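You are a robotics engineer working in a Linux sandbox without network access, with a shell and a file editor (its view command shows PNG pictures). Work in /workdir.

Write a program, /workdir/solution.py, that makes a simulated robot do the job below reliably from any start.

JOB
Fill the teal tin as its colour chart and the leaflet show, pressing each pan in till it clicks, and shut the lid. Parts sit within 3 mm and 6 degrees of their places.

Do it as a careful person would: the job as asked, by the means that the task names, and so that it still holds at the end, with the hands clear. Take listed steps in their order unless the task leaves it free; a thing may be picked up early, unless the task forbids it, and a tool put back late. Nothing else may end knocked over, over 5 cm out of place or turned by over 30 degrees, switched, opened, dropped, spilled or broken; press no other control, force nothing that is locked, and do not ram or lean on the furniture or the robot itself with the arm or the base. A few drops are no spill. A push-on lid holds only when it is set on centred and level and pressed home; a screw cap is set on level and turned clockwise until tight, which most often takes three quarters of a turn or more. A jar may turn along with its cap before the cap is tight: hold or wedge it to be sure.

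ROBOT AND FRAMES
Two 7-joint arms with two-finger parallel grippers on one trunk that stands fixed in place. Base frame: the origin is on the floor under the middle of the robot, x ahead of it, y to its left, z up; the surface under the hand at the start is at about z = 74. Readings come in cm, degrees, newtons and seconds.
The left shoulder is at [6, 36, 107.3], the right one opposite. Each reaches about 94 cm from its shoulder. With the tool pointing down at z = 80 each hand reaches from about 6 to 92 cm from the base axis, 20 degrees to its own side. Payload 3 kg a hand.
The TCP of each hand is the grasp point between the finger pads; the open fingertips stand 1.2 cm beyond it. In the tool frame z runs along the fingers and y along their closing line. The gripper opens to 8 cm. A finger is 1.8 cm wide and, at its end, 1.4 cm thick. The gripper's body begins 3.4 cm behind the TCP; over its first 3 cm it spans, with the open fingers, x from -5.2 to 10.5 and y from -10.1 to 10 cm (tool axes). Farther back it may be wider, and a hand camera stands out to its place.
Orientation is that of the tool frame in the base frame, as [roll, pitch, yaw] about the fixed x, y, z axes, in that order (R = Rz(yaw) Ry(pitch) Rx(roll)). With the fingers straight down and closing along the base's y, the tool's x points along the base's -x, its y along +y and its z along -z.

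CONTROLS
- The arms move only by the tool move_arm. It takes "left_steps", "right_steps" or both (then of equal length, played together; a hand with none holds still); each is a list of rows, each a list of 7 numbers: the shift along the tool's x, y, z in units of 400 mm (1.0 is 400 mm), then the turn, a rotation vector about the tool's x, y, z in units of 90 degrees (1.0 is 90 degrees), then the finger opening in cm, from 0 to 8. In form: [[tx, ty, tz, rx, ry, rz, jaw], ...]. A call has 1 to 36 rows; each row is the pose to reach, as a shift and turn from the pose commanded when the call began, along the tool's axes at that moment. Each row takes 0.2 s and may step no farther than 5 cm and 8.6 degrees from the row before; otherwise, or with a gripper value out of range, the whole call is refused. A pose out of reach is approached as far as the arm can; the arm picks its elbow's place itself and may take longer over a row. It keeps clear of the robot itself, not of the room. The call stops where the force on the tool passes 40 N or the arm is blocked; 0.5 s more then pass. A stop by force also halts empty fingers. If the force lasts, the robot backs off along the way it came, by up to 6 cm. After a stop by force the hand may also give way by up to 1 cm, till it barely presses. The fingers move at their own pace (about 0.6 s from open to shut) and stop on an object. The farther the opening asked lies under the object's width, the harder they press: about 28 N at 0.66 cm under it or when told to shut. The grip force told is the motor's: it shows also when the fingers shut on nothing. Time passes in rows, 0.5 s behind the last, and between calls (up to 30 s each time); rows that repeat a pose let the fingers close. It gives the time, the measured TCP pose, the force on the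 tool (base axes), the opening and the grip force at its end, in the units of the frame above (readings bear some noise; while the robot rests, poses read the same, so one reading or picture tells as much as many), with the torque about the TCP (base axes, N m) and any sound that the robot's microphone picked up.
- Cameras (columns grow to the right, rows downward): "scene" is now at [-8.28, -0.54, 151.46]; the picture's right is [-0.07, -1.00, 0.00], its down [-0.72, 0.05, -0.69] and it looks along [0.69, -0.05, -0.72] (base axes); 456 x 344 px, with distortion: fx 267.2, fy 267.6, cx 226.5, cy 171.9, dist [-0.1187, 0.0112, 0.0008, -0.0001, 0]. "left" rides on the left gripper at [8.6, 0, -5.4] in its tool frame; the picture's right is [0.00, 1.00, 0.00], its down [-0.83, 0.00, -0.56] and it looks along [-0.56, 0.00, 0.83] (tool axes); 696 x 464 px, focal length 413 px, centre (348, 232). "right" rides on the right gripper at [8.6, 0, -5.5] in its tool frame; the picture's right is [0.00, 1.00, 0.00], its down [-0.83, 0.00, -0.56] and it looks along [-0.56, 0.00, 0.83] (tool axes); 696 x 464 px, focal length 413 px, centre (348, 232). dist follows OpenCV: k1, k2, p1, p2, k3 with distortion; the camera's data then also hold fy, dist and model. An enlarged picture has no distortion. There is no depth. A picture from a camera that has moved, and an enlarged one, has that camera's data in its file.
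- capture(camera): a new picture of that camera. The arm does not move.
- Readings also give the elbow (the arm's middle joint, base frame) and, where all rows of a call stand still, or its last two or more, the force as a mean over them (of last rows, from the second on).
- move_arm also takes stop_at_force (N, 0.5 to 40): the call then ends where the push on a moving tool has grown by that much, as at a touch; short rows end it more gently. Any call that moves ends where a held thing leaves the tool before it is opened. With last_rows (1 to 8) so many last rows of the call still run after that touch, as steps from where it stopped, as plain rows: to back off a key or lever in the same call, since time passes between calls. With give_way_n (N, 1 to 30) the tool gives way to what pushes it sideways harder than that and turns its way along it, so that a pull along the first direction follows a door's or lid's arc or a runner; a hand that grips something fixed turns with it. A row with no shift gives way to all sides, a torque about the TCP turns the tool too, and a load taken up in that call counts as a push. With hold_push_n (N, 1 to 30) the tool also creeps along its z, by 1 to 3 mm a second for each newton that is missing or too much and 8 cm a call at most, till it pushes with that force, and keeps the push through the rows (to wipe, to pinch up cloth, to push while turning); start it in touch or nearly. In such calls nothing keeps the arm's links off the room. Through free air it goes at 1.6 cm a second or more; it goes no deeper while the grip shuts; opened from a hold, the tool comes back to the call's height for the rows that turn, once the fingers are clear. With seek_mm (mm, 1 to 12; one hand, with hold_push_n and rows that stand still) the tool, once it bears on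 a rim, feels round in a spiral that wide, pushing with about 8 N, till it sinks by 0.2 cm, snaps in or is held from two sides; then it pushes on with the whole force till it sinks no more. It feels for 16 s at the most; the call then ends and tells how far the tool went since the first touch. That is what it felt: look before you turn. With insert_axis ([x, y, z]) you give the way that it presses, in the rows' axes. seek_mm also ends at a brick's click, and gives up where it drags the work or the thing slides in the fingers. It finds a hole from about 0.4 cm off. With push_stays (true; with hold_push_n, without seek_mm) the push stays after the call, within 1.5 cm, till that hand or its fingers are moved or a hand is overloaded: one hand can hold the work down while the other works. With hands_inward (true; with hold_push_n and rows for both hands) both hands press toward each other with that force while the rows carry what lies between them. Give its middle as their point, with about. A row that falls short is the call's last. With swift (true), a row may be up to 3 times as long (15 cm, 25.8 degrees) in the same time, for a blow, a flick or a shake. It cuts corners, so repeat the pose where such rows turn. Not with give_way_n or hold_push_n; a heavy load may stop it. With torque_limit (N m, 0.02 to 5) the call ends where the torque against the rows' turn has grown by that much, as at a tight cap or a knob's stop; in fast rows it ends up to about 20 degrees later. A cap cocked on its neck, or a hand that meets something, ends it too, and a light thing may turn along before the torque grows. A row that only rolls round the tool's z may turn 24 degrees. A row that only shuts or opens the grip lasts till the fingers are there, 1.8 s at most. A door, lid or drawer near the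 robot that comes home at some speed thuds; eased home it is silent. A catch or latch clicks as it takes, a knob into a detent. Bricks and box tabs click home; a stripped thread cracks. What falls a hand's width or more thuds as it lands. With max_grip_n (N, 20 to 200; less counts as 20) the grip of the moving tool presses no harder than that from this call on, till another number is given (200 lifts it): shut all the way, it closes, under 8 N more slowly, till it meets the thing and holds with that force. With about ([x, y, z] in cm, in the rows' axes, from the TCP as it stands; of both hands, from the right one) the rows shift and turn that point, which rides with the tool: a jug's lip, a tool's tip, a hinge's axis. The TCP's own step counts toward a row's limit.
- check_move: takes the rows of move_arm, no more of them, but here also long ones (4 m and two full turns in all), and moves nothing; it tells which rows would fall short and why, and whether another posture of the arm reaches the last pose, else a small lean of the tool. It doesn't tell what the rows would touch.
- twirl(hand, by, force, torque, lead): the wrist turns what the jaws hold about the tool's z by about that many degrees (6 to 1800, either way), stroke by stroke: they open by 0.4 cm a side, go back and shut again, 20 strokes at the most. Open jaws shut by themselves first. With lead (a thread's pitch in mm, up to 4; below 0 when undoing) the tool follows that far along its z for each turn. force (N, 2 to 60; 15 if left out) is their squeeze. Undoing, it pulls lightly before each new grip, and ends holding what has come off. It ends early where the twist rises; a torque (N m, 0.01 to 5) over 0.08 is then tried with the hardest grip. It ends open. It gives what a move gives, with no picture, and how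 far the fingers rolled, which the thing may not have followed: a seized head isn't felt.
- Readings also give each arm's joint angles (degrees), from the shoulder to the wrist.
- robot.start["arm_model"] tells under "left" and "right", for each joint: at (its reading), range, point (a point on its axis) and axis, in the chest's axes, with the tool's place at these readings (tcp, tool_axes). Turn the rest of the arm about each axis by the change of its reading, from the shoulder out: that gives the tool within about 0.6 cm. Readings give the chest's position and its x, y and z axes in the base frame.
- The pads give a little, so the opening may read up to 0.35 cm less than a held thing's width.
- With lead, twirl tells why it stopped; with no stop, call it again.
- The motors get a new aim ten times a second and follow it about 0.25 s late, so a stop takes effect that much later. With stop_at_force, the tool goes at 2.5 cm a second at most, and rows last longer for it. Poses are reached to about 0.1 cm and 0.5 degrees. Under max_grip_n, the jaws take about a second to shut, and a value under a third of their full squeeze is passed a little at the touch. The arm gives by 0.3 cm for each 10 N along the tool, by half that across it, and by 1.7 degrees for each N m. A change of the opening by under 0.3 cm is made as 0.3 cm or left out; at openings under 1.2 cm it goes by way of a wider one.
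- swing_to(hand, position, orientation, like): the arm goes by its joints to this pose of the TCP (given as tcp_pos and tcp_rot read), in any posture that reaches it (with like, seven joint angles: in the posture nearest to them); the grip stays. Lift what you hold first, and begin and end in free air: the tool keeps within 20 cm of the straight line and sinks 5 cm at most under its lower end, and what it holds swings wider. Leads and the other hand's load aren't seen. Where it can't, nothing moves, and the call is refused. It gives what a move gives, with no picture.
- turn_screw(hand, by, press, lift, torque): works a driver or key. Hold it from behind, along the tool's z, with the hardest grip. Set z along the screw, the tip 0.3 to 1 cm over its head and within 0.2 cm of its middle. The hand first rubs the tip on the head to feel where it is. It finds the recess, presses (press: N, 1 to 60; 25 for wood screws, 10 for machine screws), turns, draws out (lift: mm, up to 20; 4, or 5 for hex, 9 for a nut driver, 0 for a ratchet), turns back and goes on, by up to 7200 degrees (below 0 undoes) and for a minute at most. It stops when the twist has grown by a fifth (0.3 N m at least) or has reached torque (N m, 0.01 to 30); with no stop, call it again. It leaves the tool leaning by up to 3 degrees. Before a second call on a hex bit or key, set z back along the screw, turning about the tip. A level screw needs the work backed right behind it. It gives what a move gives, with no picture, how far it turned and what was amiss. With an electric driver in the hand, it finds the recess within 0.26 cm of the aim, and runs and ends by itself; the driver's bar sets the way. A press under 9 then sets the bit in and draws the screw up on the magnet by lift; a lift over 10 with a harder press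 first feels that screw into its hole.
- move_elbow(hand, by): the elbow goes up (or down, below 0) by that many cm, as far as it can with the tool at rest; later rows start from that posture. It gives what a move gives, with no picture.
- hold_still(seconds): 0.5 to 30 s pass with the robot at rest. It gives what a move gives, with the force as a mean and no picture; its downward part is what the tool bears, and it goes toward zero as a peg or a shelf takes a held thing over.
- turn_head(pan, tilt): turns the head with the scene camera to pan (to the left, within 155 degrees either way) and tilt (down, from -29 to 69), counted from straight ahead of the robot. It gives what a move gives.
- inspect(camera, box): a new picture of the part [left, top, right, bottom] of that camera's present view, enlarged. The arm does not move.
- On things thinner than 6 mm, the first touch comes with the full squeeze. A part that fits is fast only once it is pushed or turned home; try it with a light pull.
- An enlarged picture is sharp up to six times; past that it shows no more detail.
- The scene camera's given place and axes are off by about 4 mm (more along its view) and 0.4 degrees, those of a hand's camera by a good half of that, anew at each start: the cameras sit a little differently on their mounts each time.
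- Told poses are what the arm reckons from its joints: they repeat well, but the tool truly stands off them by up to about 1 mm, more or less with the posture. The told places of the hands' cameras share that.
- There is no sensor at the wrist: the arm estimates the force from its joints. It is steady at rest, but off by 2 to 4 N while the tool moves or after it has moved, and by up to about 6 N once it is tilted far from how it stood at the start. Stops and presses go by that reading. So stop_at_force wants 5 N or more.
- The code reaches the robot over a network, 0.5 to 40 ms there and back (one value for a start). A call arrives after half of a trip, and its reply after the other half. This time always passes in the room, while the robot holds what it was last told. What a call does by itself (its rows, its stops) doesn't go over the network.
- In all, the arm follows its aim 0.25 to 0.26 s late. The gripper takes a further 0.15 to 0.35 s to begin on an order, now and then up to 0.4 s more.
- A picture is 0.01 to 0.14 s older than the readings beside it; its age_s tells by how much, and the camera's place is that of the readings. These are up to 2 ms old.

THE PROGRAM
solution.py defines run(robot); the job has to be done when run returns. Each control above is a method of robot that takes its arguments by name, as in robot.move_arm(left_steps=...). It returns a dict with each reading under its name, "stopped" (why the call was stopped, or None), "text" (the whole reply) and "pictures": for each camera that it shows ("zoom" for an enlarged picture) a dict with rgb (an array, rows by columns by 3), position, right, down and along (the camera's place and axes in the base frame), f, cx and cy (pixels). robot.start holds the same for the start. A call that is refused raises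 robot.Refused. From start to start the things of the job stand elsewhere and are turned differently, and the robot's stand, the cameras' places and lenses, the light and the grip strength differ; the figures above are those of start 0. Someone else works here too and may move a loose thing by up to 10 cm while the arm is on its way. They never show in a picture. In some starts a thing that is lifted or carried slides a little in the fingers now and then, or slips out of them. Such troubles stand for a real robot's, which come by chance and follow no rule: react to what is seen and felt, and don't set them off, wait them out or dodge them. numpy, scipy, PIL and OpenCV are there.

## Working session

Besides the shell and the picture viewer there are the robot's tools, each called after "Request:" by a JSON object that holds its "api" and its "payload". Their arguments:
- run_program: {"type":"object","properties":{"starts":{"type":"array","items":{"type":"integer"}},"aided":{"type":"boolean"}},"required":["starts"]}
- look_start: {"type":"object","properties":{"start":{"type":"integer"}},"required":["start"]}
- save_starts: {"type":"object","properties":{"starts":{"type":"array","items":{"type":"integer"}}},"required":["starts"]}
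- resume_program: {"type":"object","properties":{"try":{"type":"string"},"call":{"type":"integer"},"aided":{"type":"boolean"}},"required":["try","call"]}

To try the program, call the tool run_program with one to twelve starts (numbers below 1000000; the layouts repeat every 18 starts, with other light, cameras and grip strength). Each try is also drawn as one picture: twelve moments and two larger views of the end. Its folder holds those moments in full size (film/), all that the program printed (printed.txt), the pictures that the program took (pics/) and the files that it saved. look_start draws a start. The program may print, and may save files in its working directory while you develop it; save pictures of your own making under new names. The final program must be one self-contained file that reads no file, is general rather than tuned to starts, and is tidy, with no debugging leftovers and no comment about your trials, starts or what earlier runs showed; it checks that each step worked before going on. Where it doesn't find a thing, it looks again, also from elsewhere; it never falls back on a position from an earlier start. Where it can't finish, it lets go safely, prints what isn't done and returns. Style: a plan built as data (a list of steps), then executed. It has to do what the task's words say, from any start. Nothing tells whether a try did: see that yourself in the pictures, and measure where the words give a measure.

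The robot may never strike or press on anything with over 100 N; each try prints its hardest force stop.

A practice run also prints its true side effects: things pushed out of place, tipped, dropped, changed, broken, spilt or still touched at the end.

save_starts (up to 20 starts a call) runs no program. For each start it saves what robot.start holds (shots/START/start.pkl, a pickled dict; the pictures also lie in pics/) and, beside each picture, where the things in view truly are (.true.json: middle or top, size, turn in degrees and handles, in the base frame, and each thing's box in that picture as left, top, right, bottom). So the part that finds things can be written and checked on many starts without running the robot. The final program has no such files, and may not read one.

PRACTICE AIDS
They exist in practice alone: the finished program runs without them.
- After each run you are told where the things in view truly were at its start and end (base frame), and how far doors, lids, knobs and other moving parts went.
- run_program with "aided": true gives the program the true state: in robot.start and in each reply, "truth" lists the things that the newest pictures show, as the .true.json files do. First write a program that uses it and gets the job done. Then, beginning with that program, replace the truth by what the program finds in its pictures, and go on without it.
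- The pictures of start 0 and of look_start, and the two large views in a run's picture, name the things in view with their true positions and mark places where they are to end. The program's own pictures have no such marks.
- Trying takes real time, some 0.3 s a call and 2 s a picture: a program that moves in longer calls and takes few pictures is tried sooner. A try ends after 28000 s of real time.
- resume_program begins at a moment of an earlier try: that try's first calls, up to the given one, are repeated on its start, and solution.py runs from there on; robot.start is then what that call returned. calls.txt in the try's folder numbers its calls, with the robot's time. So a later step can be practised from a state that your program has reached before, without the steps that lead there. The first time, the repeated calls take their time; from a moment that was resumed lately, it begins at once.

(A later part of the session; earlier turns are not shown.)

```bash
cd /workdir && cat src/60_bench.py
```

```text
# ---------------------------------------------------------------- what is known, and what can be done with it

HOVER = 3.5
Grasp = namedtuple("Grasp", "arm hold jaw")


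@contextmanager
def supposing(thing, pose):
    """For planning: as if the thing were at that pose."""
    before, thing.pose = thing.pose, pose
    try:
        yield
    finally:
        thing.pose = before


def upright_rank(kind, R):
    """How a part let go in this attitude comes to lie: 0 as it should, 1 on a side, 2 upside down, 3 in doubt."""
    if kind is BRUSH:
        return 0
    lean = abs(R[2]) / kind.half
    lean = (np.linalg.norm(lean[:2]), lean[2]) if kind.round else lean
    second, first = np.argsort(lean)[-2:]
    if lean[first] < 1.5 * lean[second]:
        return 3
    return 1 if first < len(lean) - 1 else 2 * int(R[2, 2] < 0 and kind is not ERASER)


def steadied(part):
    """The turn about a round part's axis that makes its y level."""
    return turned(rot("z", heading(UP @ part.pose.R) if part.kind.round and part.pose.tilt > 3 else 0))


def fine_holds(part):
    """Tool poses on a part, in its frame, with which it can go straight into the tin."""
    kind = part.kind
    if kind is BRUSH:
        holds = [turned(rot("z", roll)) @ kind.grip.along((slide, 0, 0)) @ turned(rot("z", flip))
                 for roll in (0, -7, 7, -14, 14, -20, 20) for slide in (0, -1.2, 1.2) for flip in (0, 180)]
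    else:
        holds = [turned(rot("z", spin)) @ kind.grip.shifted(higher * UP)
                 for higher in (0, 0.25, 0.45, 0.6) for spin in range(0, 360, 15 if kind.round else 180)]
    return steadied(part) @ Pose.stack(holds)


def deep_holds(part, askew):
    """Tool poses on a part, in its frame, that take it firmly at some slant; askew, it turns as the fingers shut."""
    axes, holds = (part.pose @ steadied(part)).R, []
    skews = [(0, 0)] if not askew else [skew for skew in itertools.product((0, -18, 18), (0, -10, 10)) if any(skew)]
    for spin in range(0, 360, 30 if part.kind.round else 90) if part.kind is not BRUSH else ():
        across = axes @ rot("z", spin)[:, 0]
        down = unit(across[2] * across - UP)
        for yaw, roll in skews if abs(across[2]) < 0.55 else ():
            R = rot("z", yaw) @ np.column_stack([np.cross(across, down), across, down]) @ rot("x", roll)
            holds += [Pose(part.pose.p, R @ rot("y", -pitch)).along((0, 0, -back))
                      for pitch in (0, -12, -22, 12, 24, 34, 43) for back in (0.8, 1.15, 1.15 + 0.015 * abs(pitch) + 0.2)]
    return part.pose.inv() @ Pose.stack(holds)


def width_in(kind, hold):
    """How wide a part is between the fingers."""
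    return np.ptp(hold.R[..., 1] @ kind.hull.T, axis=-1)


def clamped(kind, held):
    """How a part comes to sit once the fingers have shut on it: centred, and flat between them."""
    line = held.R[1]
    if kind.round:
        flat = held.R @ (line * (1, 1, 0))
    else:
        flat = held.R[:, abs(line).argmax()] * np.sign(line[abs(line).argmax()])
    return Pose(held.p * (1, 0, 1), turn_onto(flat, np.array([0.0, 1.0, 0.0])) @ held.R)


def aligned(kind, held, attitude, pose):
    """The tool pose nearest to an attitude that puts the part `held` (in the tool's frame) at a pose."""
    fix = turn_onto(attitude @ held.R[:, 2], pose.R[:, 2])
    if not kind.round:
        fix = rot("z", wrap(pose.yaw - heading(fix @ attitude @ held.R[:, 0]), 180)) @ fix
    return Pose(pose.p - fix @ attitude @ held.p, fix @ attitude)


def landings(kind, held, limit):
    """Tool poses that set a held part down on the origin so that it lies better than rank `limit`, the best first."""
    flat = turn_onto(DOWN @ held.R[:, 2], UP if kind is not BRUSH else DOWN @ held.R[:, 2] * (1, 1, 0)) @ DOWN
    found, floor = [], Boxes.spans((-40, 40, -40, 40, -5, 0))
    for R in [flat] + [tool(0, pitch) for pitch in range(-24, 46, 6)] * (kind is not BRUSH):
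        lying, rank = turned(R @ held.R), upright_rank(kind, R @ held.R)
        pose = lying.shifted(UP * (0.12 - lowest(kind, lying))) @ held.inv()
        hand = PALM.grown(0.5) + fingers(width_in(kind, held.inv()) + 1.0)
        if rank < limit and slant(pose) < 50 and hand.at(pose).clearance(floor) > 0.1:
            found.append((100 * rank + lying.gap(squared(lying))[1], pose))
    return sorted(found, key=lambda landing: landing[0])[:3]


class Bench:
    """The table and the things on it, as last seen."""

    def __init__(self, arms, table):
        self.arms, self.table = arms, table
        self.boards, self.parts = [], []
        self.edge = self.leaflet = None
        self.rests = Boxes()
        self.tin = Tin()

    # --- room

    def board_boxes(self):
        board = Boxes.spans((-BOARD_HALF[0], BOARD_HALF[0], -BOARD_HALF[1], BOARD_HALF[1], -BOARD_HEIGHT, 0))
        return Boxes.union([board.at(Pose((*b.p[:2], self.table + BOARD_HEIGHT), b.R)) for b in self.boards])

    def ground(self):
        return Boxes.spans((10, 200, -150, 150, self.table - 4, self.table)) + self.board_boxes()

    def fixtures(self):
        """The leaflet and the brush's rests."""
        if not self.leaflet:
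            return self.rests
        half, height = LEAFLET_SIZE[0] / 2, LEAFLET_SIZE[1]
        sheet = Boxes.spans((0, 6, -half, half, 0, height)).at(turned(LEAFLET_LEAN))
        return self.rests + (sheet + Boxes.spans((0, 25, -half, half, 0, 2))).grown(1.5).at(self.leaflet)

    def loose(self, *but):
        return Boxes.union([part.boxes() for part in self.parts if part not in but])

    def things(self, *but):
        """All that stands on the table; before the tin is found, the room that it may take."""
        tin = self.tin.boxes() if self.tin.pose else Boxes.spans((30, 120, -80, 80, self.table, self.table + 17))
        return tin + self.fixtures() + self.loose(*but)

    def obstacles(self, *but):
        return self.ground() + self.things(*but)

    # --- looking

    def viewpoint(self, targets, distance, turn=0.0, facing=None, arms=None):
        """The arm and pose from which the targets are best seen, looking `turn` degrees off the arm's own way."""
        point, obstacles, options = targets.mean(0), self.obstacles(), []
        screens = self.tin.lid_boxes(self.tin.pose) if self.tin.pose else Boxes()
        for arm, off, tilt in itertools.product(arms or self.arms, range(-180, 180, 20), (5, 20, 32, 44)):
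            R = tool(heading(point - arm.shoulder) + off, tilt - LENS_SLANT)
            eye = point - distance * R @ LENS.R[:, 2]
            pose = Pose(eye - R @ LENS.p, R)
            if arm.reaches(pose, 1.0):
                cost = abs(wrap(off - turn)) + abs(tilt - 22) + 300 * screens.hide(eye, targets).mean()
                cost += 1.5 * np.linalg.norm(point - arm.shoulder) + 10 * arm.parked
                cost += 0 if facing is None else 4 * max(0, angle_between(facing, eye - point) - 45)
                options.append((cost, arm, pose))
        for _, arm, pose in sorted(options, key=lambda option: option[0]):
            if arm.room(Pose.stack([pose, pose.along((0, 0, 2))]), WIDE, obstacles, -1).min() > 0.9:
                return arm, pose
        raise Trouble("no hand can look there")

    # --- taking and setting down

    def grasps(self, part, holds, arms, *ignoring):
        """Those of the holds that these arms can take, each with its cost, the best first."""
        obstacles, found = self.obstacles(part, *ignoring), []
        holds = holds[slant(part.pose @ holds) < 50]
        for arm, play in itertools.product(arms, (1.3, 0.7)):
            keep, gap = np.arange(len(holds.p)), np.ones(len(holds.p))
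            poses, jaws = part.pose @ holds, width_in(part.kind, holds) + play
            for back in (0.0, 1.7, HOVER):
                gap[keep] = np.minimum(gap[keep], arm.room(poses[keep].along((0, 0, -back)), jaws[keep], obstacles))
                keep = keep[(gap[keep] > 0.12) & (jaws[keep] < WIDE)]
            cost = 0.1 * slant(poses) + 0.03 * np.maximum(0, abs(arm.posture(poses)[1]) - 90) - 4 * np.minimum(gap, 0.7)
            cost += 2 * np.linalg.norm(holds.p, axis=1) - play + 0.05 * np.linalg.norm(part.pose.p - arm.pose.p)
            found += [(cost[i], Grasp(arm, holds[i], jaws[i])) for i in keep]
        return sorted(found, key=lambda option: option[0])

    def entry(self, arm, well, held, spare=0.5):
        """The lowest tool pose at which the arm can let a part go into its well, or None."""
        tin, kind, options = self.tin, well.kind, []
        for yaw in range(-180, 180, {PAN: 180, ROUND: 15}.get(kind, 90)):
            attitude = tool(tin.pose.yaw + 90 + yaw)
            pose = aligned(kind, held, attitude, tin.pose @ well.seat)
            if np.trace(pose.R.T @ attitude) > (2.6 if kind is BRUSH else 2.9) and arm.reaches(pose, spare):
                options.append((abs(yaw) + 0.5 * abs(arm.posture(pose)[1]), pose))
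        jaw, lifts = width_in(kind, held.inv()) + 0.3, np.arange(*well.let_go, 0.02)
        for _, pose in sorted(options, key=lambda option: option[0]):
            poses = Pose.stack([pose.shifted(lift * UP) for lift in (*lifts, 3.0)])
            around = tin.lid_boxes(tin.pose) + self.fixtures() + self.ground()
            clear = np.nonzero(fingers(jaw).clearances(poses, tin.base_boxes(tin.pose), 0.1)[:-1] > 0.02)[0]
            if len(clear) and arm.room(poses[[clear[0], -1]], jaw + 0.3, around, spare).min() > 0.1:
                return poses[clear[0]]
        return None

    def setters(self, well, spare=0.5):
        """The arms that can fill a well."""
        holds = fine_holds(Part(well.kind, well.seat))
        holds = [holds[i] for i in range(2 if well.kind is BRUSH else 1)]
        return [arm for arm in self.arms if any(self.entry(arm, well, hold.inv(), spare) for hold in holds)]

    def spots(self, part):
        """Free, flat places on the table and the boards, those on the way to the tin first."""
        reach = np.linalg.norm(part.kind.half) + 0.6
        grid = self.edge(np.array([(x, y, 0) for x in np.arange(6.0, 36, 2) for y in np.arange(-44.0, 45, 2)]))
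        grid[:, 2] = self.table + 3
        ground = self.ground()
        levels = np.array([ground.top(grid + reach * rot("z", a)[:, 0]) for a in range(0, 360, 45)])
        grid[:, 2] = levels[0]
        free = self.things(part).distance(grid + 0.8 * UP)
        way = np.linalg.norm(grid - part.pose.p, axis=1) + 0.7 * np.linalg.norm(grid - self.tin.pose.p, axis=1)
        fit = (np.ptp(levels, axis=0) < 0.1) & (free > reach + 2.0)
        return grid[fit][np.argsort((way - 3 * np.minimum(free, 7))[fit])]

    def landing(self, arm, part, held, limit, takers):
        """A tool pose at which the arm sets a part down, lying better than rank `limit`, or None.

        A part that ends upright must be fit to be taken from there by one of the takers.
        """
        kind, obstacles, spots = part.kind, self.obstacles(part), self.spots(part)
        jaw, yaws = width_in(kind, held.inv()) + 1.0, (0, -30, 30, -60, 60, -90, 90, -125, 125)
        for (badness, local), spot in itertools.product(landings(kind, held, limit), spots[:300:2]):
            poses = Pose.stack([level(*spot, heading(spot - arm.shoulder) + yaw) for yaw in yaws]) @ local
            room = np.minimum(*(arm.room(poses.shifted(z * UP), jaw, obstacles) for z in (0, 2.5)))
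            for pose in (poses[i] for i in np.nonzero(room > 0.08)[0]):
                lying = squared(pose @ held)
                with supposing(part, lying.shifted(UP * (spot[2] - lowest(kind, lying)))):
                    if badness >= 100 or self.grasps(part, fine_holds(part), takers):
                        return pose
        return None

    def next_grasp(self, part, takers, *ignoring, direct=True):
        """How to take a part: so that a taker can set it in, if that can be done, else to set it down better."""
        rank = min(upright_rank(part.kind, part.pose.R), 2)
        fine = self.grasps(part, fine_holds(part), takers, *ignoring) if rank == 0 and direct else []
        if fine:
            return fine[0][1]
        for askew in (False, True):
            holds = fine_holds(part) if part.kind is BRUSH else deep_holds(part, askew)
            options = []
            for cost, grasp in self.grasps(part, holds, self.arms, *ignoring)[:120]:
                options += [(cost + 0.3 * bad, grasp) for bad, _ in landings(part.kind, grasp.hold.inv(), max(rank, 1))[:1]]
            for _, grasp in sorted(options, key=lambda option: option[0])[:6]:
                if self.landing(grasp.arm, part, grasp.hold.inv(), max(rank, 1), takers):
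                    return grasp
        return None

    def can_take(self, part, *ignoring):
        """Whether any hand gets round the part."""
        def holds():
            yield fine_holds(part)
            yield from (deep_holds(part, askew) for askew in (False, True))

        return any(self.grasps(part, these, self.arms, *ignoring) for these in holds())

    def blocker(self, part):
        """A neighbour that keeps the hands from a part, or None."""
        near = sorted((p for p in self.parts if p is not part and p.pose.gap(part.pose)[0] < 12),
                      key=lambda p: p.pose.gap(part.pose)[0])
        for others in itertools.chain(*(itertools.combinations(near[:5], count) for count in (1, 2))):
            if self.can_take(part, *others):
                for other in others:
                    if self.can_take(other):
                        return other
        return None

    # --- the lid and the tin

    def lid_push(self, leans=(0, 8, 15, 22, 28), spare=0.5):
        """An arm and the poses along which its shut fingers push the lid nearly home from behind, or None."""
        tin, obstacles = self.tin, self.ground() + self.fixtures() + self.loose()
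        angles, back = np.linspace(tin.angle, 7, 31), tin.pose.R[:, 1]
        lids = Pose.stack([tin.lid(tin.pose, angle) for angle in angles])
        over = np.clip((95 - angles) / 25, 0, 1)[:, None]
        for most, x, arm, flip in itertools.product(leans, (0, 4, -4, 8, -8), self.arms, (90, -90)):
            points = lids((x, -Tin.HALF[1], Tin.LID_DEPTH) + over * (0, 1.6, 0)) + 0.95 * back + (1.4 * over - 0.2) * UP
            axis = np.cross(points[0] - arm.shoulder, UP)
            path = [Pose(point, rot(axis, most * np.clip((angle - 40) / 70, 0, 1)) @ tool(tin.pose.yaw + flip))
                    for point, angle in zip(points, angles)]
            behind = path[0].shifted(1.8 * back - 0.3 * UP)
            path = [behind.shifted(4 * UP), behind, *path]
            poses = Pose.stack(path)
            if arm.reaches(poses, spare).all() and arm.room(poses, 0.0, obstacles, spare).min() > 0.5:
                if all(arm.headroom(poses[[i + 1]], tin.lid_boxes(tin.pose, angles[i]))[0] > 0.4 for i in range(0, 31, 3)):
                    return arm, path
        return None

    def workable(self, spare, parts):
        """Whether the wells, the lid and these parts are within the hands' reach."""
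        if not all(self.setters(well, spare) for well in self.tin.wells if not well.filled):
            return False
        return bool(self.lid_push((22,), spare)) and all(self.can_take(part, *self.parts) for part in parts)

    def tin_shift(self, parts):
        """The least shift that makes the tin workable: a grasp on its wall and the pose to drag it to; or None."""
        tin, start, (x, y) = self.tin, self.tin.pose, Tin.HALF - Tin.WALL / 2
        places = [(-x, 0, 90), (x, 0, 90), (0, -y, 0), (-6, -y, 0), (6, -y, 0)]
        holds = [Pose((u, v, TIP + 0.1), tool(yaw + flip)) for u, v, yaw in places for flip in (0, 180)]
        others = self.loose() + self.fixtures() + self.board_boxes()
        grasps = [Grasp(arm, hold, 1.3) for hold, arm in itertools.product(holds, self.arms)
                  if arm.room(start @ Pose.stack([hold, hold.shifted(HOVER * UP)]), 1.4,
                              others + tin.lid_boxes(start)).min() > 0.2]
        body = tin.boxes().at(start.inv())
        least = min(0.5, tin.boxes().clearance(others) - 0.05)
        shifts = itertools.product(np.arange(-6, 22, 1.5), np.arange(-6, 7, 2.0), range(-28, 29, 7))
        for back, aside, turn in sorted(shifts, key=lambda s: math.hypot(s[0], s[1], 0.25 * s[2])):
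            goal = Pose(start.p + self.edge.R @ (-back, aside, 0), rot("z", turn) @ start.R)
            way = Pose.stack([start.toward(goal, share) for share in np.linspace(0, 1, 7)])
            if self.edge.inv()(goal(rectangle(0, 0, x, y)))[:, 0].min() < 3 or body.clearances(way, others).min() < least:
                continue
            with supposing(tin, goal):
                for grasp in grasps if self.workable(1.2, parts) else ():
                    if grasp.arm.room(way @ grasp.hold, 1.4, others).min() > 0.2:
                        return grasp, goal
        return None
```

```bash
cd /workdir && cat src/70_scout.py src/90_plan.py
```

```text
# ---------------------------------------------------------------- looking round

TABLE = 74.0
FAR = 34.0
TILES = [np.array([x, y, x + 0.546, y + 0.546]) for x in (0.086, 0.368) for y in (0.043, 0.41)]
FLIP = turned(rot("x", 180))
OTHER_COLOUR = 30.0


class Load:
    """A part in a hand; `held` is its pose in the tool's frame."""

    def __init__(self, arm, part, held):
        self.arm, self.part, self.held = arm, part, held

    def boxes(self):
        return self.part.kind.box.at(self.held)


def read_paint(part, view):
    """Notes the paint's colour, and on which side it is, as far as the picture shows."""
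    for pose in (part.pose, part.pose @ FLIP):
        colour = paint_colour(part.kind, pose, view)
        if colour is not None:
            painted = colour.min() < 0.8
            part.pose = pose if painted else pose @ FLIP
            part.colour = colour if painted else part.colour
            return


class Scout:
    """Takes the cameras round and keeps the bench up to date."""

    def __init__(self, robot):
        self.robot = robot
        self.arms = [Arm(robot, side) for side in ("left", "right")]
        self.bench = Bench(self.arms, TABLE)
        self.tin = self.bench.tin
        self.middle = None
        self.load = None
        self.hints = []

    # --- going

    def travel(self, arm, pose, jaw=None):
        others = Boxes.union([other.body() for other in self.arms if other is not arm])
        load = self.load.boxes() if self.load and self.load.arm is arm else Boxes()
        arm.travel(pose, self.bench.obstacles() + others, load, jaw)

    def park(self, *arms):
        for arm in arms or self.arms:
            if not arm.parked:
                self.travel(arm, arm.rest)

    def go(self, arm, pose, jaw=None):
        """Takes one hand to a pose, with the other out of the way."""
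        self.park(*(other for other in self.arms if other is not arm))
        self.travel(arm, pose, jaw)

    def look_at(self, targets, distance=FAR, **how):
        arm, pose = self.bench.viewpoint(targets, distance, arms=self.load and [self.load.arm], **how)
        self.go(arm, pose, None if self.load else WIDE)
        return arm

    def see_past_load(self, arm, *where):
        view = arm.see(*where)
        return view.behind(self.load.boxes().grown(0.05).at(view.tool)) if self.load else view

    # --- the table and the tin

    def find_lenses(self):
        for arm in self.arms:
            if not arm.find_lens():
                self.park(arm)
                arm.find_lens()

    def survey_table(self):
        """Finds the boards, the table's edge and the leaflet with the head's camera."""
        def zoom(point, width):
            return View(self.robot.inspect(camera="scene", box=whole.box(point, width))["pictures"]["zoom"])

        bench, (pan, tilt) = self.bench, self.robot.start["head pan, tilt"]
        self.park()
        for turn in (0, 15, -15):
            if turn:
                self.robot.turn_head(pan=pan + turn, tilt=tilt)
            whole = View(self.robot.capture(camera="scene")["pictures"]["scene"])
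            ahead = whole.on_level(whole.centre, bench.table + BOARD_HEIGHT)
            boards = find_boards([whole, *(zoom(ahead + (0, y, 0), 58) for y in (24, -24))], ahead)
            if len(boards) == 2:
                self.middle = np.mean([board.p for board in boards], 0)
                behind = self.middle + (25, 0, -0.4)
                bench.boards, bench.edge = boards, find_table_edge([whole], boards)
                bench.leaflet = find_leaflet([whole, zoom(behind + 12 * UP, 62)], behind) or bench.leaflet
                if bench.leaflet:
                    return
        if not bench.boards:
            raise Trouble("the boards are not to be seen")

    def place_tin(self, pose, anchor=(0, 0, 0)):
        """Enters the tin as level; a slant that the camera saw is taken out about the point `anchor` of the tin."""
        flat = rot("z", pose.yaw)
        self.tin.pose = Pose(pose(anchor) - flat @ anchor, flat)
        self.bench.table = self.tin.pose.p[2] - Tin.TRAY

    def locate_tin(self):
        """Finds the tin, from where it was last seen or from between the boards."""
        tin, last = self.tin, self.tin.pose.p if self.tin.pose else self.middle
        for shift, turn in (((0, 0, 0), 0), ((-8, 0, 0), 50), ((8, 0, 0), -50), ((0, 15, 0), -25), ((0, -15, 0), 25)):
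            point = np.array([*last[:2], self.bench.table + Tin.TRAY]) + shift
            arm = self.look_at(point + rectangle(0, 0, 8, 8), turn=turn)
            views = [self.see_past_load(arm)]
            fit = find_tin(tin, views, point, 14)
            if fit.score > 0.6 and fit.seen > 200:
                views.append(self.see_past_load(arm, fit.pose.p, 30))
                return self.place_tin(fit_edges(tin, fit.pose, views, (0.15, 0.06), NEARLY_LEVEL).pose)
        raise Trouble("the tin is not to be seen")

    def watch_tin(self, arm, anchor):
        """Brings the tin's pose up to date from a hand that hovers over it."""
        tin, view = self.tin, self.see_past_load(arm)
        fits = []
        for shift in ((0, 0, 0), (0.3, 0, 0), (-0.3, 0, 0), (0, 0.3, 0), (0, -0.3, 0)):
            fits.append(fit_edges(tin, tin.pose.along(shift), [view], (0.5, 0.25, 0.1, 0.05), NEARLY_LEVEL))
            if fits[-1].score > 0.9:
                break
        fit = max(fits, key=lambda fit: fit.score)
        if fit.score < 0.8 or fit.pose.gap(tin.pose)[0] > 1.2:
            self.locate_tin()
            raise Trouble("the tin was not where it had been")
        self.place_tin(fit.pose, anchor)

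    def watch_marks(self, view):
        """Corrects the tin's place by a close picture of its wells."""
        tin = self.tin
        fit = fit_edges(tin.marks(tin.pose, view), tin.pose, [view], (0.2, 0.08, 0.04), (0.2, 0.2, *[0.002] * 4))
        if fit.seen > 12:
            if fit.score < 0.5:
                raise Trouble("the tin has moved under the hand")
            self.place_tin(fit.pose)

    def read_chart(self):
        """Measures how far the lid stands open and reads the colour of each well off the chart."""
        tin, pans = self.tin, self.tin.rows[0] + self.tin.rows[1]
        for turn in (0, 60, -60):
            lid = tin.lid(tin.pose)
            swatches = lid(np.array([(*well.swatch, Tin.CHART_DEPTH - 0.5) for well in pans]))
            view = self.look_at(swatches, turn=turn, facing=-lid.R[:, 2]).see(swatches.mean(0), 32)
            angle = lid_angle(tin, view)
            if angle:
                tin.angle = angle
                for well, colour in chart_colours(tin, view, angle).items():
                    well.colour = colour
            if all(well.colour is not None for well in pans):
                return
        raise Trouble("the colour chart is not to be read")

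    # --- the parts

    def screens(self):
        return self.tin.lid_boxes(self.tin.pose) + self.tin.contents().at(self.tin.pose)

    def check(self, arm, part):
        """Takes a close picture of a part and fits it anew; tells whether it is there."""
        view = arm.see(part.pose.p, 5 + 2 * np.linalg.norm(part.kind.half))
        fit = fit_part(part.kind, part.pose, [view.behind(self.screens() + self.bench.loose(part))], (0.4, 0.15, 0.05))
        if fit.score < 0.7 or fit.seen < 30:
            return False
        part.pose = fit.pose
        read_paint(part, view)
        return True

    def take_stock(self, arm, view):
        """Strikes out the parts that a picture should show and does not, and enters those that are new."""
        bench, view = self.bench, view.behind(self.screens())
        for part in list(bench.parts):
            clear = view.behind(bench.loose(part))
            if clear.sees(part.pose(part.kind.hull)).mean() > 0.9 and fit_part(part.kind, part.pose, [clear]).score < 0.6:
                bench.parts.remove(part)
        ground = bench.ground() + self.tin.base_boxes(self.tin.pose)
        for part in find_parts(view, ground, bench.loose()):
            if self.check(arm, part) and bench.loose().distance(part.pose.p)[0] > 0.3:
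                bench.parts.append(part)

    def scan(self, point, turn=0.0):
        """Looks over the table round a point."""
        bench = self.bench
        arm = self.look_at(point + rectangle(0, 0, 8, 8), turn=turn)
        whole = arm.see()
        for index, board in enumerate(bench.boards):
            if whole.sees(board.p)[0]:
                bench.boards[index] = fit_edges(BOARD_EDGES, board, [whole], (2, 0.8, 0.3), (1.5, 1.5, *[0.01] * 3, 4)).pose
        for tile in TILES:
            self.take_stock(arm, arm.see(box=(tile * np.tile(whole.size, 2)).tolist()))
        brush = None if self.have(BRUSH) else find_brush(whole.behind(self.screens()), bench.ground())
        if brush and self.check(arm, brush):
            bench.parts.append(brush)
            if brush.pose.p[2] > bench.ground().top(brush.pose.p)[0] + 1.2:
                bench.rests = BRUSH_RESTS.at(level(*brush.pose.p, heading(brush.pose.R[:, 2])))

    def lookouts(self):
        """Where to look for what is missing: where it was last, on the boards, then all over the table."""
        bench = self.bench
        hints, self.hints = self.hints[::-1], []
        around = [bench.edge((x, y, 0)) for x in (10, 30) for y in (0, -22, 22, -44, 44)]
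        likely = [*hints, *(board.p for board in bench.boards)]
        for points, turn in ((likely, 0), (likely, 60), ([self.tin.pose.p, *around], 0), (likely, -60), (around, -60)):
            yield from ((np.array([*point[:2], bench.table + 1]), turn) for point in points)

    def seek(self, enough):
        """Looks round till `enough` holds; tells whether it does."""
        for point, turn in () if enough() else self.lookouts():
            with suppress(Trouble):
                self.scan(point, turn)
            if enough():
                break
        return bool(enough())

    def have(self, kind):
        return [part for part in self.bench.parts + ([self.load.part] if self.load else []) if part.kind is kind]

    def wanted(self, kind):
        return [well for well in self.tin.wells if well.kind is kind and not well.filled]

    def find_all(self):
        if not self.seek(lambda: all(len(self.have(kind)) >= len(self.wanted(kind)) for kind in (*KINDS, BRUSH))):
            raise Trouble("some parts are not to be found")
        self.hints = []

    def part_for(self, well):
        """The part that belongs in a well, or None; a pan whose paint has not shown yet may be any."""
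        parts, wells = self.have(well.kind), self.wanted(well.kind)
        if well.kind is not PAN or not parts:
            return parts[0] if parts else None
        gaps = np.array([[OTHER_COLOUR if part.colour is None else colour_gap(part.colour, other.colour)
                          for part in parts] for other in wells])
        pairs = dict(zip(*linear_sum_assignment(gaps ** 2)))
        index = pairs.get(wells.index(well))
        return None if index is None else parts[index]


# ---------------------------------------------------------------- the plan

Step = namedtuple("Step", "what action args", defaults=[()])
ATTEMPTS = 6


def make_plan(worker):
    tin = worker.tin
    plan = [Step("measure the hand cameras", worker.find_lenses),
            Step("survey the table", worker.survey_table),
            Step("find the tin", worker.locate_tin),
            Step("read the colour chart", worker.read_chart),
            Step("find the parts", worker.find_all),
            Step("bring the tin within reach", worker.bring_tin_near)]
    for well in tin.wells:
        plan.append(Step(f"set in the {well.name}", worker.fill, (well,)))
        if well.kind.rim:
            plan.append(Step(f"press in the {well.name}", worker.press, (well,)))
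    return plan + [Step("shut the lid", worker.shut_lid), Step("clear the hands", worker.clear_hands)]


def carry_out(step, worker):
    """Does one step, anew after each trouble; tells whether it is done."""
    for _ in range(ATTEMPTS):
        try:
            step.action(*step.args)
            return True
        except Trouble as trouble:
            print(f"{step.what}: {trouble}")
            worker.recover()
    return False


def run(robot):
    worker = Worker(robot)
    plan = make_plan(worker)
    for index, step in enumerate(plan):
        if not carry_out(step, worker):
            carry_out(plan[-1], worker)
            print("Not done: " + "; ".join(rest.what for rest in plan[index:-1] or plan[-1:]))
            return
    print("The tin is filled and shut.")
```

```bash
cd /workdir && cat src/80_worker.py dev/hooks.py
```

```text
# ---------------------------------------------------------------- the work

TOUCH = 8.0
CARRY = 2.5


class Worker(Scout):
    """Takes the parts, sets them in and shuts the lid."""

    # --- taking and setting down

    def mind_load(self):
        """Makes sure that the hand still holds its part."""
        load = self.load
        if load and load.arm.opening < width_in(load.part.kind, load.held.inv()) - 0.6:
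            self.hints.append(load.arm.pose.p)
            self.load = None
            raise Trouble(f"the {load.part.kind.name} has slipped from the fingers")

    def weigh_up(self, view=None):
        """Measures how the part sits in the hand; tells whether it shows there."""
        self.mind_load()
        load = self.load
        arm, part = load.arm, load.part
        view = view or arm.see(arm.pose(load.held.p), 3 + 2 * np.linalg.norm(part.kind.half))
        guess = view.tool @ load.held
        fit = fit_edges(part.kind, guess, [view], (0.1, 0.05, 0.04), (0.4, 0.4, 0.4, 8, 8, 8))
        for x, z, turn in itertools.product((0, -0.5, 0.5), (0, 0.4), (0, -15, 15)):
            if fit.score > 0.85:
                break
            start = Pose(guess.p + view.tool.R @ (x, 0, z), rot(view.tool.R[:, 1], turn) @ guess.R)
            other = fit_edges(part.kind, start, [view], (0.4, 0.2, 0.1, 0.04), (1, 1, 1, 20, 20, 20))
            fit = other if other.score > fit.score + 0.03 else fit
        if fit.score > 0.5:
            part.pose = fit.pose
            read_paint(part, view)
            load.held = view.tool.inv() @ part.pose
        return fit.score > 0.5

    def take(self, part, grasp):
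        """Takes a part, unless a last look from above shows that it lies otherwise than planned for."""
        arm, planned = grasp.arm, part.pose
        self.go(arm, (planned @ grasp.hold).along((0, 0, -HOVER)), grasp.jaw)
        if not self.check(arm, part):
            self.bench.parts.remove(part)
            self.hints.append(planned.p)
            raise Trouble(f"the {part.kind.name} is not where it was")
        if planned.gap(part.pose)[0] > 0.5 or planned.gap(part.pose)[1] > 6:
            return
        pose = part.pose @ grasp.hold
        arm.move(pose.along((0, 0, -1.8)))
        self.bench.parts.remove(part)
        self.hints.append(part.pose.p)
        if arm.nudge(pose.p - arm.pose.p, step=0.45, stop_at_force=TOUCH):
            raise Trouble("the fingers have met something")
        arm.arrive(pose)
        arm.grip(0)
        self.load = Load(arm, part, clamped(part.kind, arm.pose.inv() @ part.pose))
        self.mind_load()
        arm.nudge(CARRY * UP, step=1.0)
        if not self.weigh_up():
            raise Trouble(f"the {part.kind.name} does not show in the hand")
        self.hints.pop()

    def let_go(self, play):
        """Opens the fingers a little and draws them off; the part counts as lying where it was let go."""
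        arm, part = self.load.arm, self.load.part
        part.pose, self.load = arm.pose @ self.load.held, None
        arm.grip(arm.opening + 0.13 + play)
        arm.nudge(HOVER * UP, step=1.2)
        return part

    def put_down(self, takers):
        """Sets the held part down where it is better to take, upright if that can be done."""
        bench, load = self.bench, self.load
        arm, part = load.arm, load.part
        rank = min(upright_rank(part.kind, part.pose.R), 2)
        choices = [(max(rank, 1), takers), (max(rank, 1), self.arms), (3, self.arms)]
        pose = next(filter(None, (bench.landing(arm, part, load.held, *choice) for choice in choices)), None)
        if not pose:
            raise Trouble(f"there is no place to put the {part.kind.name} down")
        self.go(arm, pose.shifted(2.5 * UP))
        self.weigh_up()
        spot = pose(load.held.p)
        floor = bench.ground().top(spot + 2 * UP)[0]
        arm.nudge(UP * (floor + 0.1 - lowest(part.kind, arm.pose @ load.held)), stop_at_force=TOUCH)
        self.let_go(1.0)
        part.pose = squared(part.pose)
        part.pose = part.pose.shifted(UP * (floor - lowest(part.kind, part.pose)))
        self.find_again(arm, part)

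    def find_again(self, arm, part):
        """Enters a part that was let go, as the hand's camera shows it."""
        if self.check(arm, part):
            self.bench.parts.append(part)
        else:
            self.take_stock(arm, arm.see(part.pose.p, 14))
            self.hints.append(part.pose.p)

    def fetch(self, well, takers):
        """Takes the part for a well, or first one that lies in its way."""
        self.find_all()
        part = self.part_for(well)
        grasp = self.bench.next_grasp(part, takers)
        if not grasp:
            part = self.bench.blocker(part)
            grasp = part and self.bench.next_grasp(part, self.arms, direct=False)
        if not grasp:
            raise Trouble(f"no hand gets at the part for the {well.name}")
        self.take(part, grasp)

    # --- filling the tin

    def set_in(self, well):
        """Brings the held part over its well, steers it by both as one picture shows them, and lets it drop in."""
        def aim():
            pose = self.bench.entry(arm, well, load.held)
            if not pose:
                raise Trouble(f"the {kind.name} has shifted in the fingers")
            return pose

        def over(gap):
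            pose = aim()
            return pose.shifted(UP * max(0.0, tin.pose.p[2] + gap - lowest(kind, pose @ load.held)))

        tin, load = self.tin, self.load
        arm, kind = load.arm, well.kind
        self.go_in_from_front(arm, over(CARRY))
        self.watch_tin(arm, well.seat.p * (1, 1, 0))
        self.weigh_up()
        for _ in range(3):
            arm.move(over(1.3), step=0.8)
            arm.nudge(over(0.7).p - arm.pose.p, stop_at_force=TOUCH)
            view = arm.see((tin.pose @ well.seat).p + 0.6 * UP, 4.5 + 2 * np.linalg.norm(kind.half))
            self.weigh_up(view)
            self.watch_marks(view.behind(load.boxes().grown(0.05).at(view.tool)))
            if aim().gap(arm.pose)[1] < 1.3:
                break
        foot = load.held(kind.foot)
        arm.nudge(over(0.12)(foot) - arm.pose(foot), stop_at_force=TOUCH)
        arm.trim(foot, aim()(foot), 0.025)
        if arm.pose.p[2] > aim().p[2] + 0.06:
            arm.nudge(UP * (aim().p[2] - arm.pose.p[2]), step=0.2, stop_at_force=TOUCH)
        self.mind_load()
        part = self.let_go(0.4)
        if not self.lies_in(arm, well):
            self.find_again(arm, part)
            raise Trouble(f"the {kind.name} has not dropped into its place")
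        well.filled = True

    def go_in_from_front(self, arm, pose):
        """To a pose over the tin; from outside it comes by the front, so as to carry little over the rest."""
        tin = self.tin
        gate = pose.shifted(tin.pose.R[:, 1] * (-Tin.HALF[1] - 2 - tin.pose.inv()(pose.p)[1]))
        outside = (abs(tin.pose.inv()(arm.pose.p)[:2]) > Tin.HALF).any()
        if outside and arm.room(Pose.stack([gate]), WIDE / 2, self.bench.obstacles())[0] > 0.9:
            self.go(arm, gate)
        self.go(arm, pose)

    def lies_in(self, arm, well, height=0.28):
        """Whether the hand's camera shows a part in the well, at most that much above its seat."""
        tin, kind = self.tin, well.kind
        seat = tin.pose @ well.seat
        others = Boxes.union([w.kind.box.at(w.seat) for w in tin.wells if w.filled and w is not well]).at(tin.pose)
        view = arm.see(seat.p + 0.5 * UP, 4.5 + 2 * np.linalg.norm(kind.half))
        view = view.behind(others + Tin.DECK.at(tin.pose))
        fit = fit_edges(kind, seat.shifted(0.1 * UP), [view], (0.3, 0.12, 0.05), (0.3, 0.3, 0.3, 6, 6, 6))
        off = fit.pose.p - seat.p
        level_enough = angle_between(fit.pose.R[:, 2], seat.R[:, 2]) < 5
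        return fit.score > 0.55 and np.linalg.norm(off[:2]) < 0.25 and off[2] < height and level_enough

    def fill(self, well):
        for _ in range(10):
            takers = self.bench.setters(well)
            if not takers:
                self.bring_tin_near()
            elif not self.load:
                self.fetch(well, takers)
            elif self.load.part is self.part_for(well) and self.bench.entry(self.load.arm, well, self.load.held):
                return self.set_in(well)
            else:
                self.put_down(takers)
        raise Trouble(f"the part for the {well.name} does not get there")

    def push_home(self, arm, top, depth, most):
        """Presses on a point with shut fingers, ever harder up to `most`, till it clicks; tells whether it did."""
        arm.move(Pose(top + (TIP + 0.3) * UP, arm.pose.R), step=1.0)
        free, pushed = arm.lift, 0.0
        try:
            for further in (0.3 + depth, *[0.2] * 8):
                stopped = arm.nudge(-further * UP, step=0.2, stop_at_force=30)
                pushed += further
                if arm.heard("snap", "click"):
                    return True
                if stopped or arm.lift - free > most:
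                    break
            return False
        finally:
            arm.nudge((pushed + 2.0) * UP, step=0.8)

    def press(self, well):
        """Presses a pan in till it clicks."""
        tin, kind = self.tin, well.kind
        arm = min(self.bench.setters(well), key=lambda arm: np.linalg.norm(arm.pose.p - tin.pose.p))
        top = (tin.pose @ well.seat)((kind.half[2] + 0.15) * UP)
        self.go(arm, Pose(top + (TIP + 1.5) * UP, self.bench.entry(arm, well, kind.grip.inv()).R), 0.0)
        arm.grip(0)
        if not self.push_home(arm, top, 1.0, 30):
            raise Trouble(f"the {well.name} does not click")

    # --- the tin and its lid

    def bring_tin_near(self):
        """Drags the tin by its wall, where the hands would not reach all of it or all parts round it."""
        bench, tin = self.bench, self.tin
        hard = [part for part in bench.parts if not bench.can_take(part, *bench.parts)]
        if not hard and bench.workable(0.5, []):
            return
        if self.load:
            return self.put_down(self.arms)
        plan = bench.tin_shift(bench.parts) or bench.tin_shift([])
        if not plan:
            raise Trouble("the tin cannot be brought within reach")
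        (arm, hold, jaw), goal = plan
        self.go(arm, (tin.pose @ hold).shifted(HOVER * UP), jaw)
        self.watch_tin(arm, hold.p * (1, 1, 0))
        arm.move((tin.pose @ hold).shifted(UP))
        if arm.nudge((tin.pose @ hold).p - arm.pose.p, stop_at_force=TOUCH):
            raise Trouble("the fingers have met the tin")
        arm.grip(0)
        distance, angle = tin.pose.gap(goal)
        count = math.ceil(max(distance / 0.6, angle / 2.0, 1))
        try:
            arm.follow([tin.pose.toward(goal, (i + 1) / count) @ hold for i in range(count)])
        finally:
            self.place_tin(arm.pose @ hold.inv())
            arm.grip(jaw)
            arm.nudge(HOVER * UP, step=1.0)
        self.locate_tin()

    def shut_lid(self):
        bench, tin = self.bench, self.tin
        if tin.angle > 10:
            self.locate_tin()
            if not bench.lid_push():
                self.bring_tin_near()
            arm, path = bench.lid_push() or (None, None)
            if not arm:
                raise Trouble("no hand gets behind the lid")
            self.go(arm, path[0], 0.0)
            arm.grip(0)
            arm.follow(arm.between(arm.pose, path[1], 1.0), stop_at_force=TOUCH)
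            arm.follow(arm.between(arm.pose, path[2], 0.4) + path[3:])
            tin.angle = 7
        arm = min(self.arms, key=lambda arm: np.linalg.norm(arm.pose.p - tin.pose.p))
        top = np.array([*arm.pose.p[:2], tin.pose.p[2] + Tin.HINGE[2] + Tin.LID_DEPTH])
        if not self.push_home(arm, top + 1.4 * UP, 1.8, 25):
            raise Trouble("the lid does not click shut")

    # --- when something goes wrong

    def recover(self):
        """Takes note of a lost part and lifts the hands off whatever they met."""
        with suppress(Trouble):
            self.mind_load()
        for arm in self.arms:
            if arm.pose.p[2] < self.bench.table + 8:
                with suppress(Trouble):
                    if not self.load and arm.opening > arm.jaw + 0.3:
                        arm.grip(arm.opening + 1.0)
                    arm.nudge(3 * UP, step=1.0)

    def clear_hands(self):
        if self.load:
            self.put_down(self.arms)
        self.park()




# ======== development hooks
import time as _time, pickle as _pickle, traceback as _tb, functools as _ft, sys as _sys
np.set_printoptions(precision=2, suppress=True, linewidth=200)
class _G: f=None; depth=0; worker=None; pics=0; calls=0; t0=_time.time(); views=[]; truth=None
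def _log(*a):
    if _G.f is None: _G.f=open('log.txt','w')
    print('%4.0f c%-4d'%(_time.time()-_G.t0,_G.calls)+' '*_G.depth,*a,file=_G.f,flush=True)
def _s(x):
    if isinstance(x,Pose): return '(%s y%.1f t%.1f)'%(x.p,x.yaw,min(x.tilt,180-x.tilt)) if x.p.ndim==1 else 'stack'
    if isinstance(x,Part): return '%s%s%s'%(x.kind.name,_s(x.pose),'' if x.colour is None else x.colour)
    if isinstance(x,Well): return x.name
    if isinstance(x,Arm): return x.side
    if isinstance(x,Grasp): return 'G(%s %s %.1f)'%(x.arm.side,_s(x.hold),x.jaw)
    if isinstance(x,Fit): return 'Fit(%s s%.2f n%d)'%(_s(x.pose),x.score,x.seen)
    if isinstance(x,(list,tuple)): return '['+' '.join(map(_s,x[:3]))+']'
    if isinstance(x,(View,Boxes)) or callable(x): return type(x).__name__
    return str(x)
def _trace(cls,names):
    for n in names.split():
        def mk(f,n):
            @_ft.wraps(f)
            def g(self,*a,**k):
                _log(n,*map(_s,a)); _G.depth+=1
                try: r=f(self,*a,**k)
                except Trouble as e: _G.depth-=1; _log('!!',n,e); raise
                _G.depth-=1
                if r is not None: _log('=',_s(r))
                return r
            return g
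        setattr(cls,n,mk(getattr(cls,n),n))
_trace(Scout,'survey_table locate_tin read_chart check scan find_all')
_trace(Worker,'take put_down set_in lies_in fill push_home bring_tin_near shut_lid recover find_again')
_fe=fit_edges
def fit_edges(thing,pose,views,*a,**k):
    r=_fe(thing,pose,views,*a,**k); who=_sys._getframe(1).f_code.co_name
    if who in('weigh_up','watch_tin','lies_in','locate_tin','watch_marks'):
        _log(who,'p%s'%getattr(views[-1],'n','?'),_s(r),'d',r.pose.p-pose.p,'%.1f'%pose.gap(r.pose)[1])
        _G.views.append((who,_G.calls,[getattr(v,'n',None) for v in views],[(v.hidden.c,v.hidden.R,v.hidden.h) for v in views],getattr(thing,'name','tin'),(pose.p,pose.R),(r.pose.p,r.pose.R),[w.filled for w in _G.worker.tin.wells]))
    return r
_fp=fit_part
def fit_part(kind,pose,views,*a,**k):
    r=_fp(kind,pose,views,*a,**k); who=_sys._getframe(1).f_code.co_name
    if who=='check':
        _log(who,'p%s'%getattr(views[-1],'n','?'),_s(r),'d',r.pose.p-pose.p,'%.1f'%pose.gap(r.pose)[1])
        _G.views.append((who,_G.calls,[getattr(v,'n',None) for v in views],[(v.hidden.c,v.hidden.R,v.hidden.h) for v in views],kind.name,(pose.p,pose.R),(r.pose.p,r.pose.R),[w.filled for w in _G.worker.tin.wells]))
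    return r
_see=Arm.see; _cams={}
def _see2(self,*a,**k):
    v=_see(self,*a,**k); v.n=_G.calls; _cams[v.n]=(v.camera.p,v.camera.R,v.tool.p,v.tool.R,self.opening,self.side); return v
Arm.see=_see2
_lg=Worker.let_go
def _lg2(self,play):
    l=self.load; w=[w for w in self.tin.wells if not w.filled]; P=self.tin.pose.inv()@l.arm.pose@l.held
    if w: _log('RELEASE',w[0].name,P(l.part.kind.foot)-w[0].seat.p*(1,1,0),'yaw %.1f tilt %.1f'%(wrap(P.yaw,180),P.tilt),'held',l.held.p)
    return _lg(self,play)
Worker.let_go=_lg2
_fl=Arm.find_lens
def _fl2(self):
    r=_fl(self); _log('lens',self.side,r,self.lens); return r
Arm.find_lens=_fl2
class _Robot:
    def __init__(s,r): s._r=r; s.start=r.start; s.Refused=r.Refused
    def __getattr__(s,n):
        f=getattr(s._r,n)
        def g(**k):
            r=f(**k); _G.calls+=1
            if n=='move_arm':
                h='left' if 'left_steps' in k else 'right'
                ex=[l[:150] for l in r['text'].split('\n') if l and not l.startswith(('left_','right_','chest','head','clock','left joints allow','right joints allow','stops so far'))]
                _log('.',h[0],len(k[h+'_steps']),np.array(r[h+'_tcp_pos']),np.array(r[h+'_tcp_rot']).round(1),'F',np.array(r[h+'_contact_force']).round(0),'o',r[h+'_opening'],'t',r['clock'],'j',np.array(r[h+'_joint angles']).round(0).astype(int),'e',np.array(r[h+'_elbow']).round(0).astype(int),*ex)
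            return r
        return g
_run=run; _wi=Worker.__init__
def _wi2(self,robot): _wi(self,robot); _G.worker=self
Worker.__init__=_wi2
_co=carry_out; _states={}
def _state(w):
    pk=lambda p:p and (p.p,p.R); b=w.bench
    return dict(table=b.table,boards=[pk(x) for x in b.boards],edge=pk(b.edge),leaflet=pk(b.leaflet),tin=pk(b.tin.pose),angle=b.tin.angle,rests=(b.rests.c,b.rests.R,b.rests.h),middle=w.middle,lens=[a.lens for a in w.arms],
      parts=[(p.kind.name,pk(p.pose),p.colour) for p in b.parts],wells=[(x.colour,x.filled) for x in b.tin.wells],arms=[(pk(a.pose),a.opening,a.jaw) for a in w.arms],calls=_G.calls)
def carry_out(step,worker):
    _log('#### STEP',step.what); _states[step.what]=_state(worker); return _co(step,worker)
def run(robot):
    _G.t0=_time.time()
    try: _run(_Robot(robot))
    except Exception: _log(_tb.format_exc()); print(_tb.format_exc()[-900:])
    _states['end']=_state(_G.worker)
    _pickle.dump(dict(views=_G.views,cams=_cams,states=_states),open('dbg.pkl','wb')); print('calls',_G.calls,'real %.0f s'%(_time.time()-_G.t0))
```

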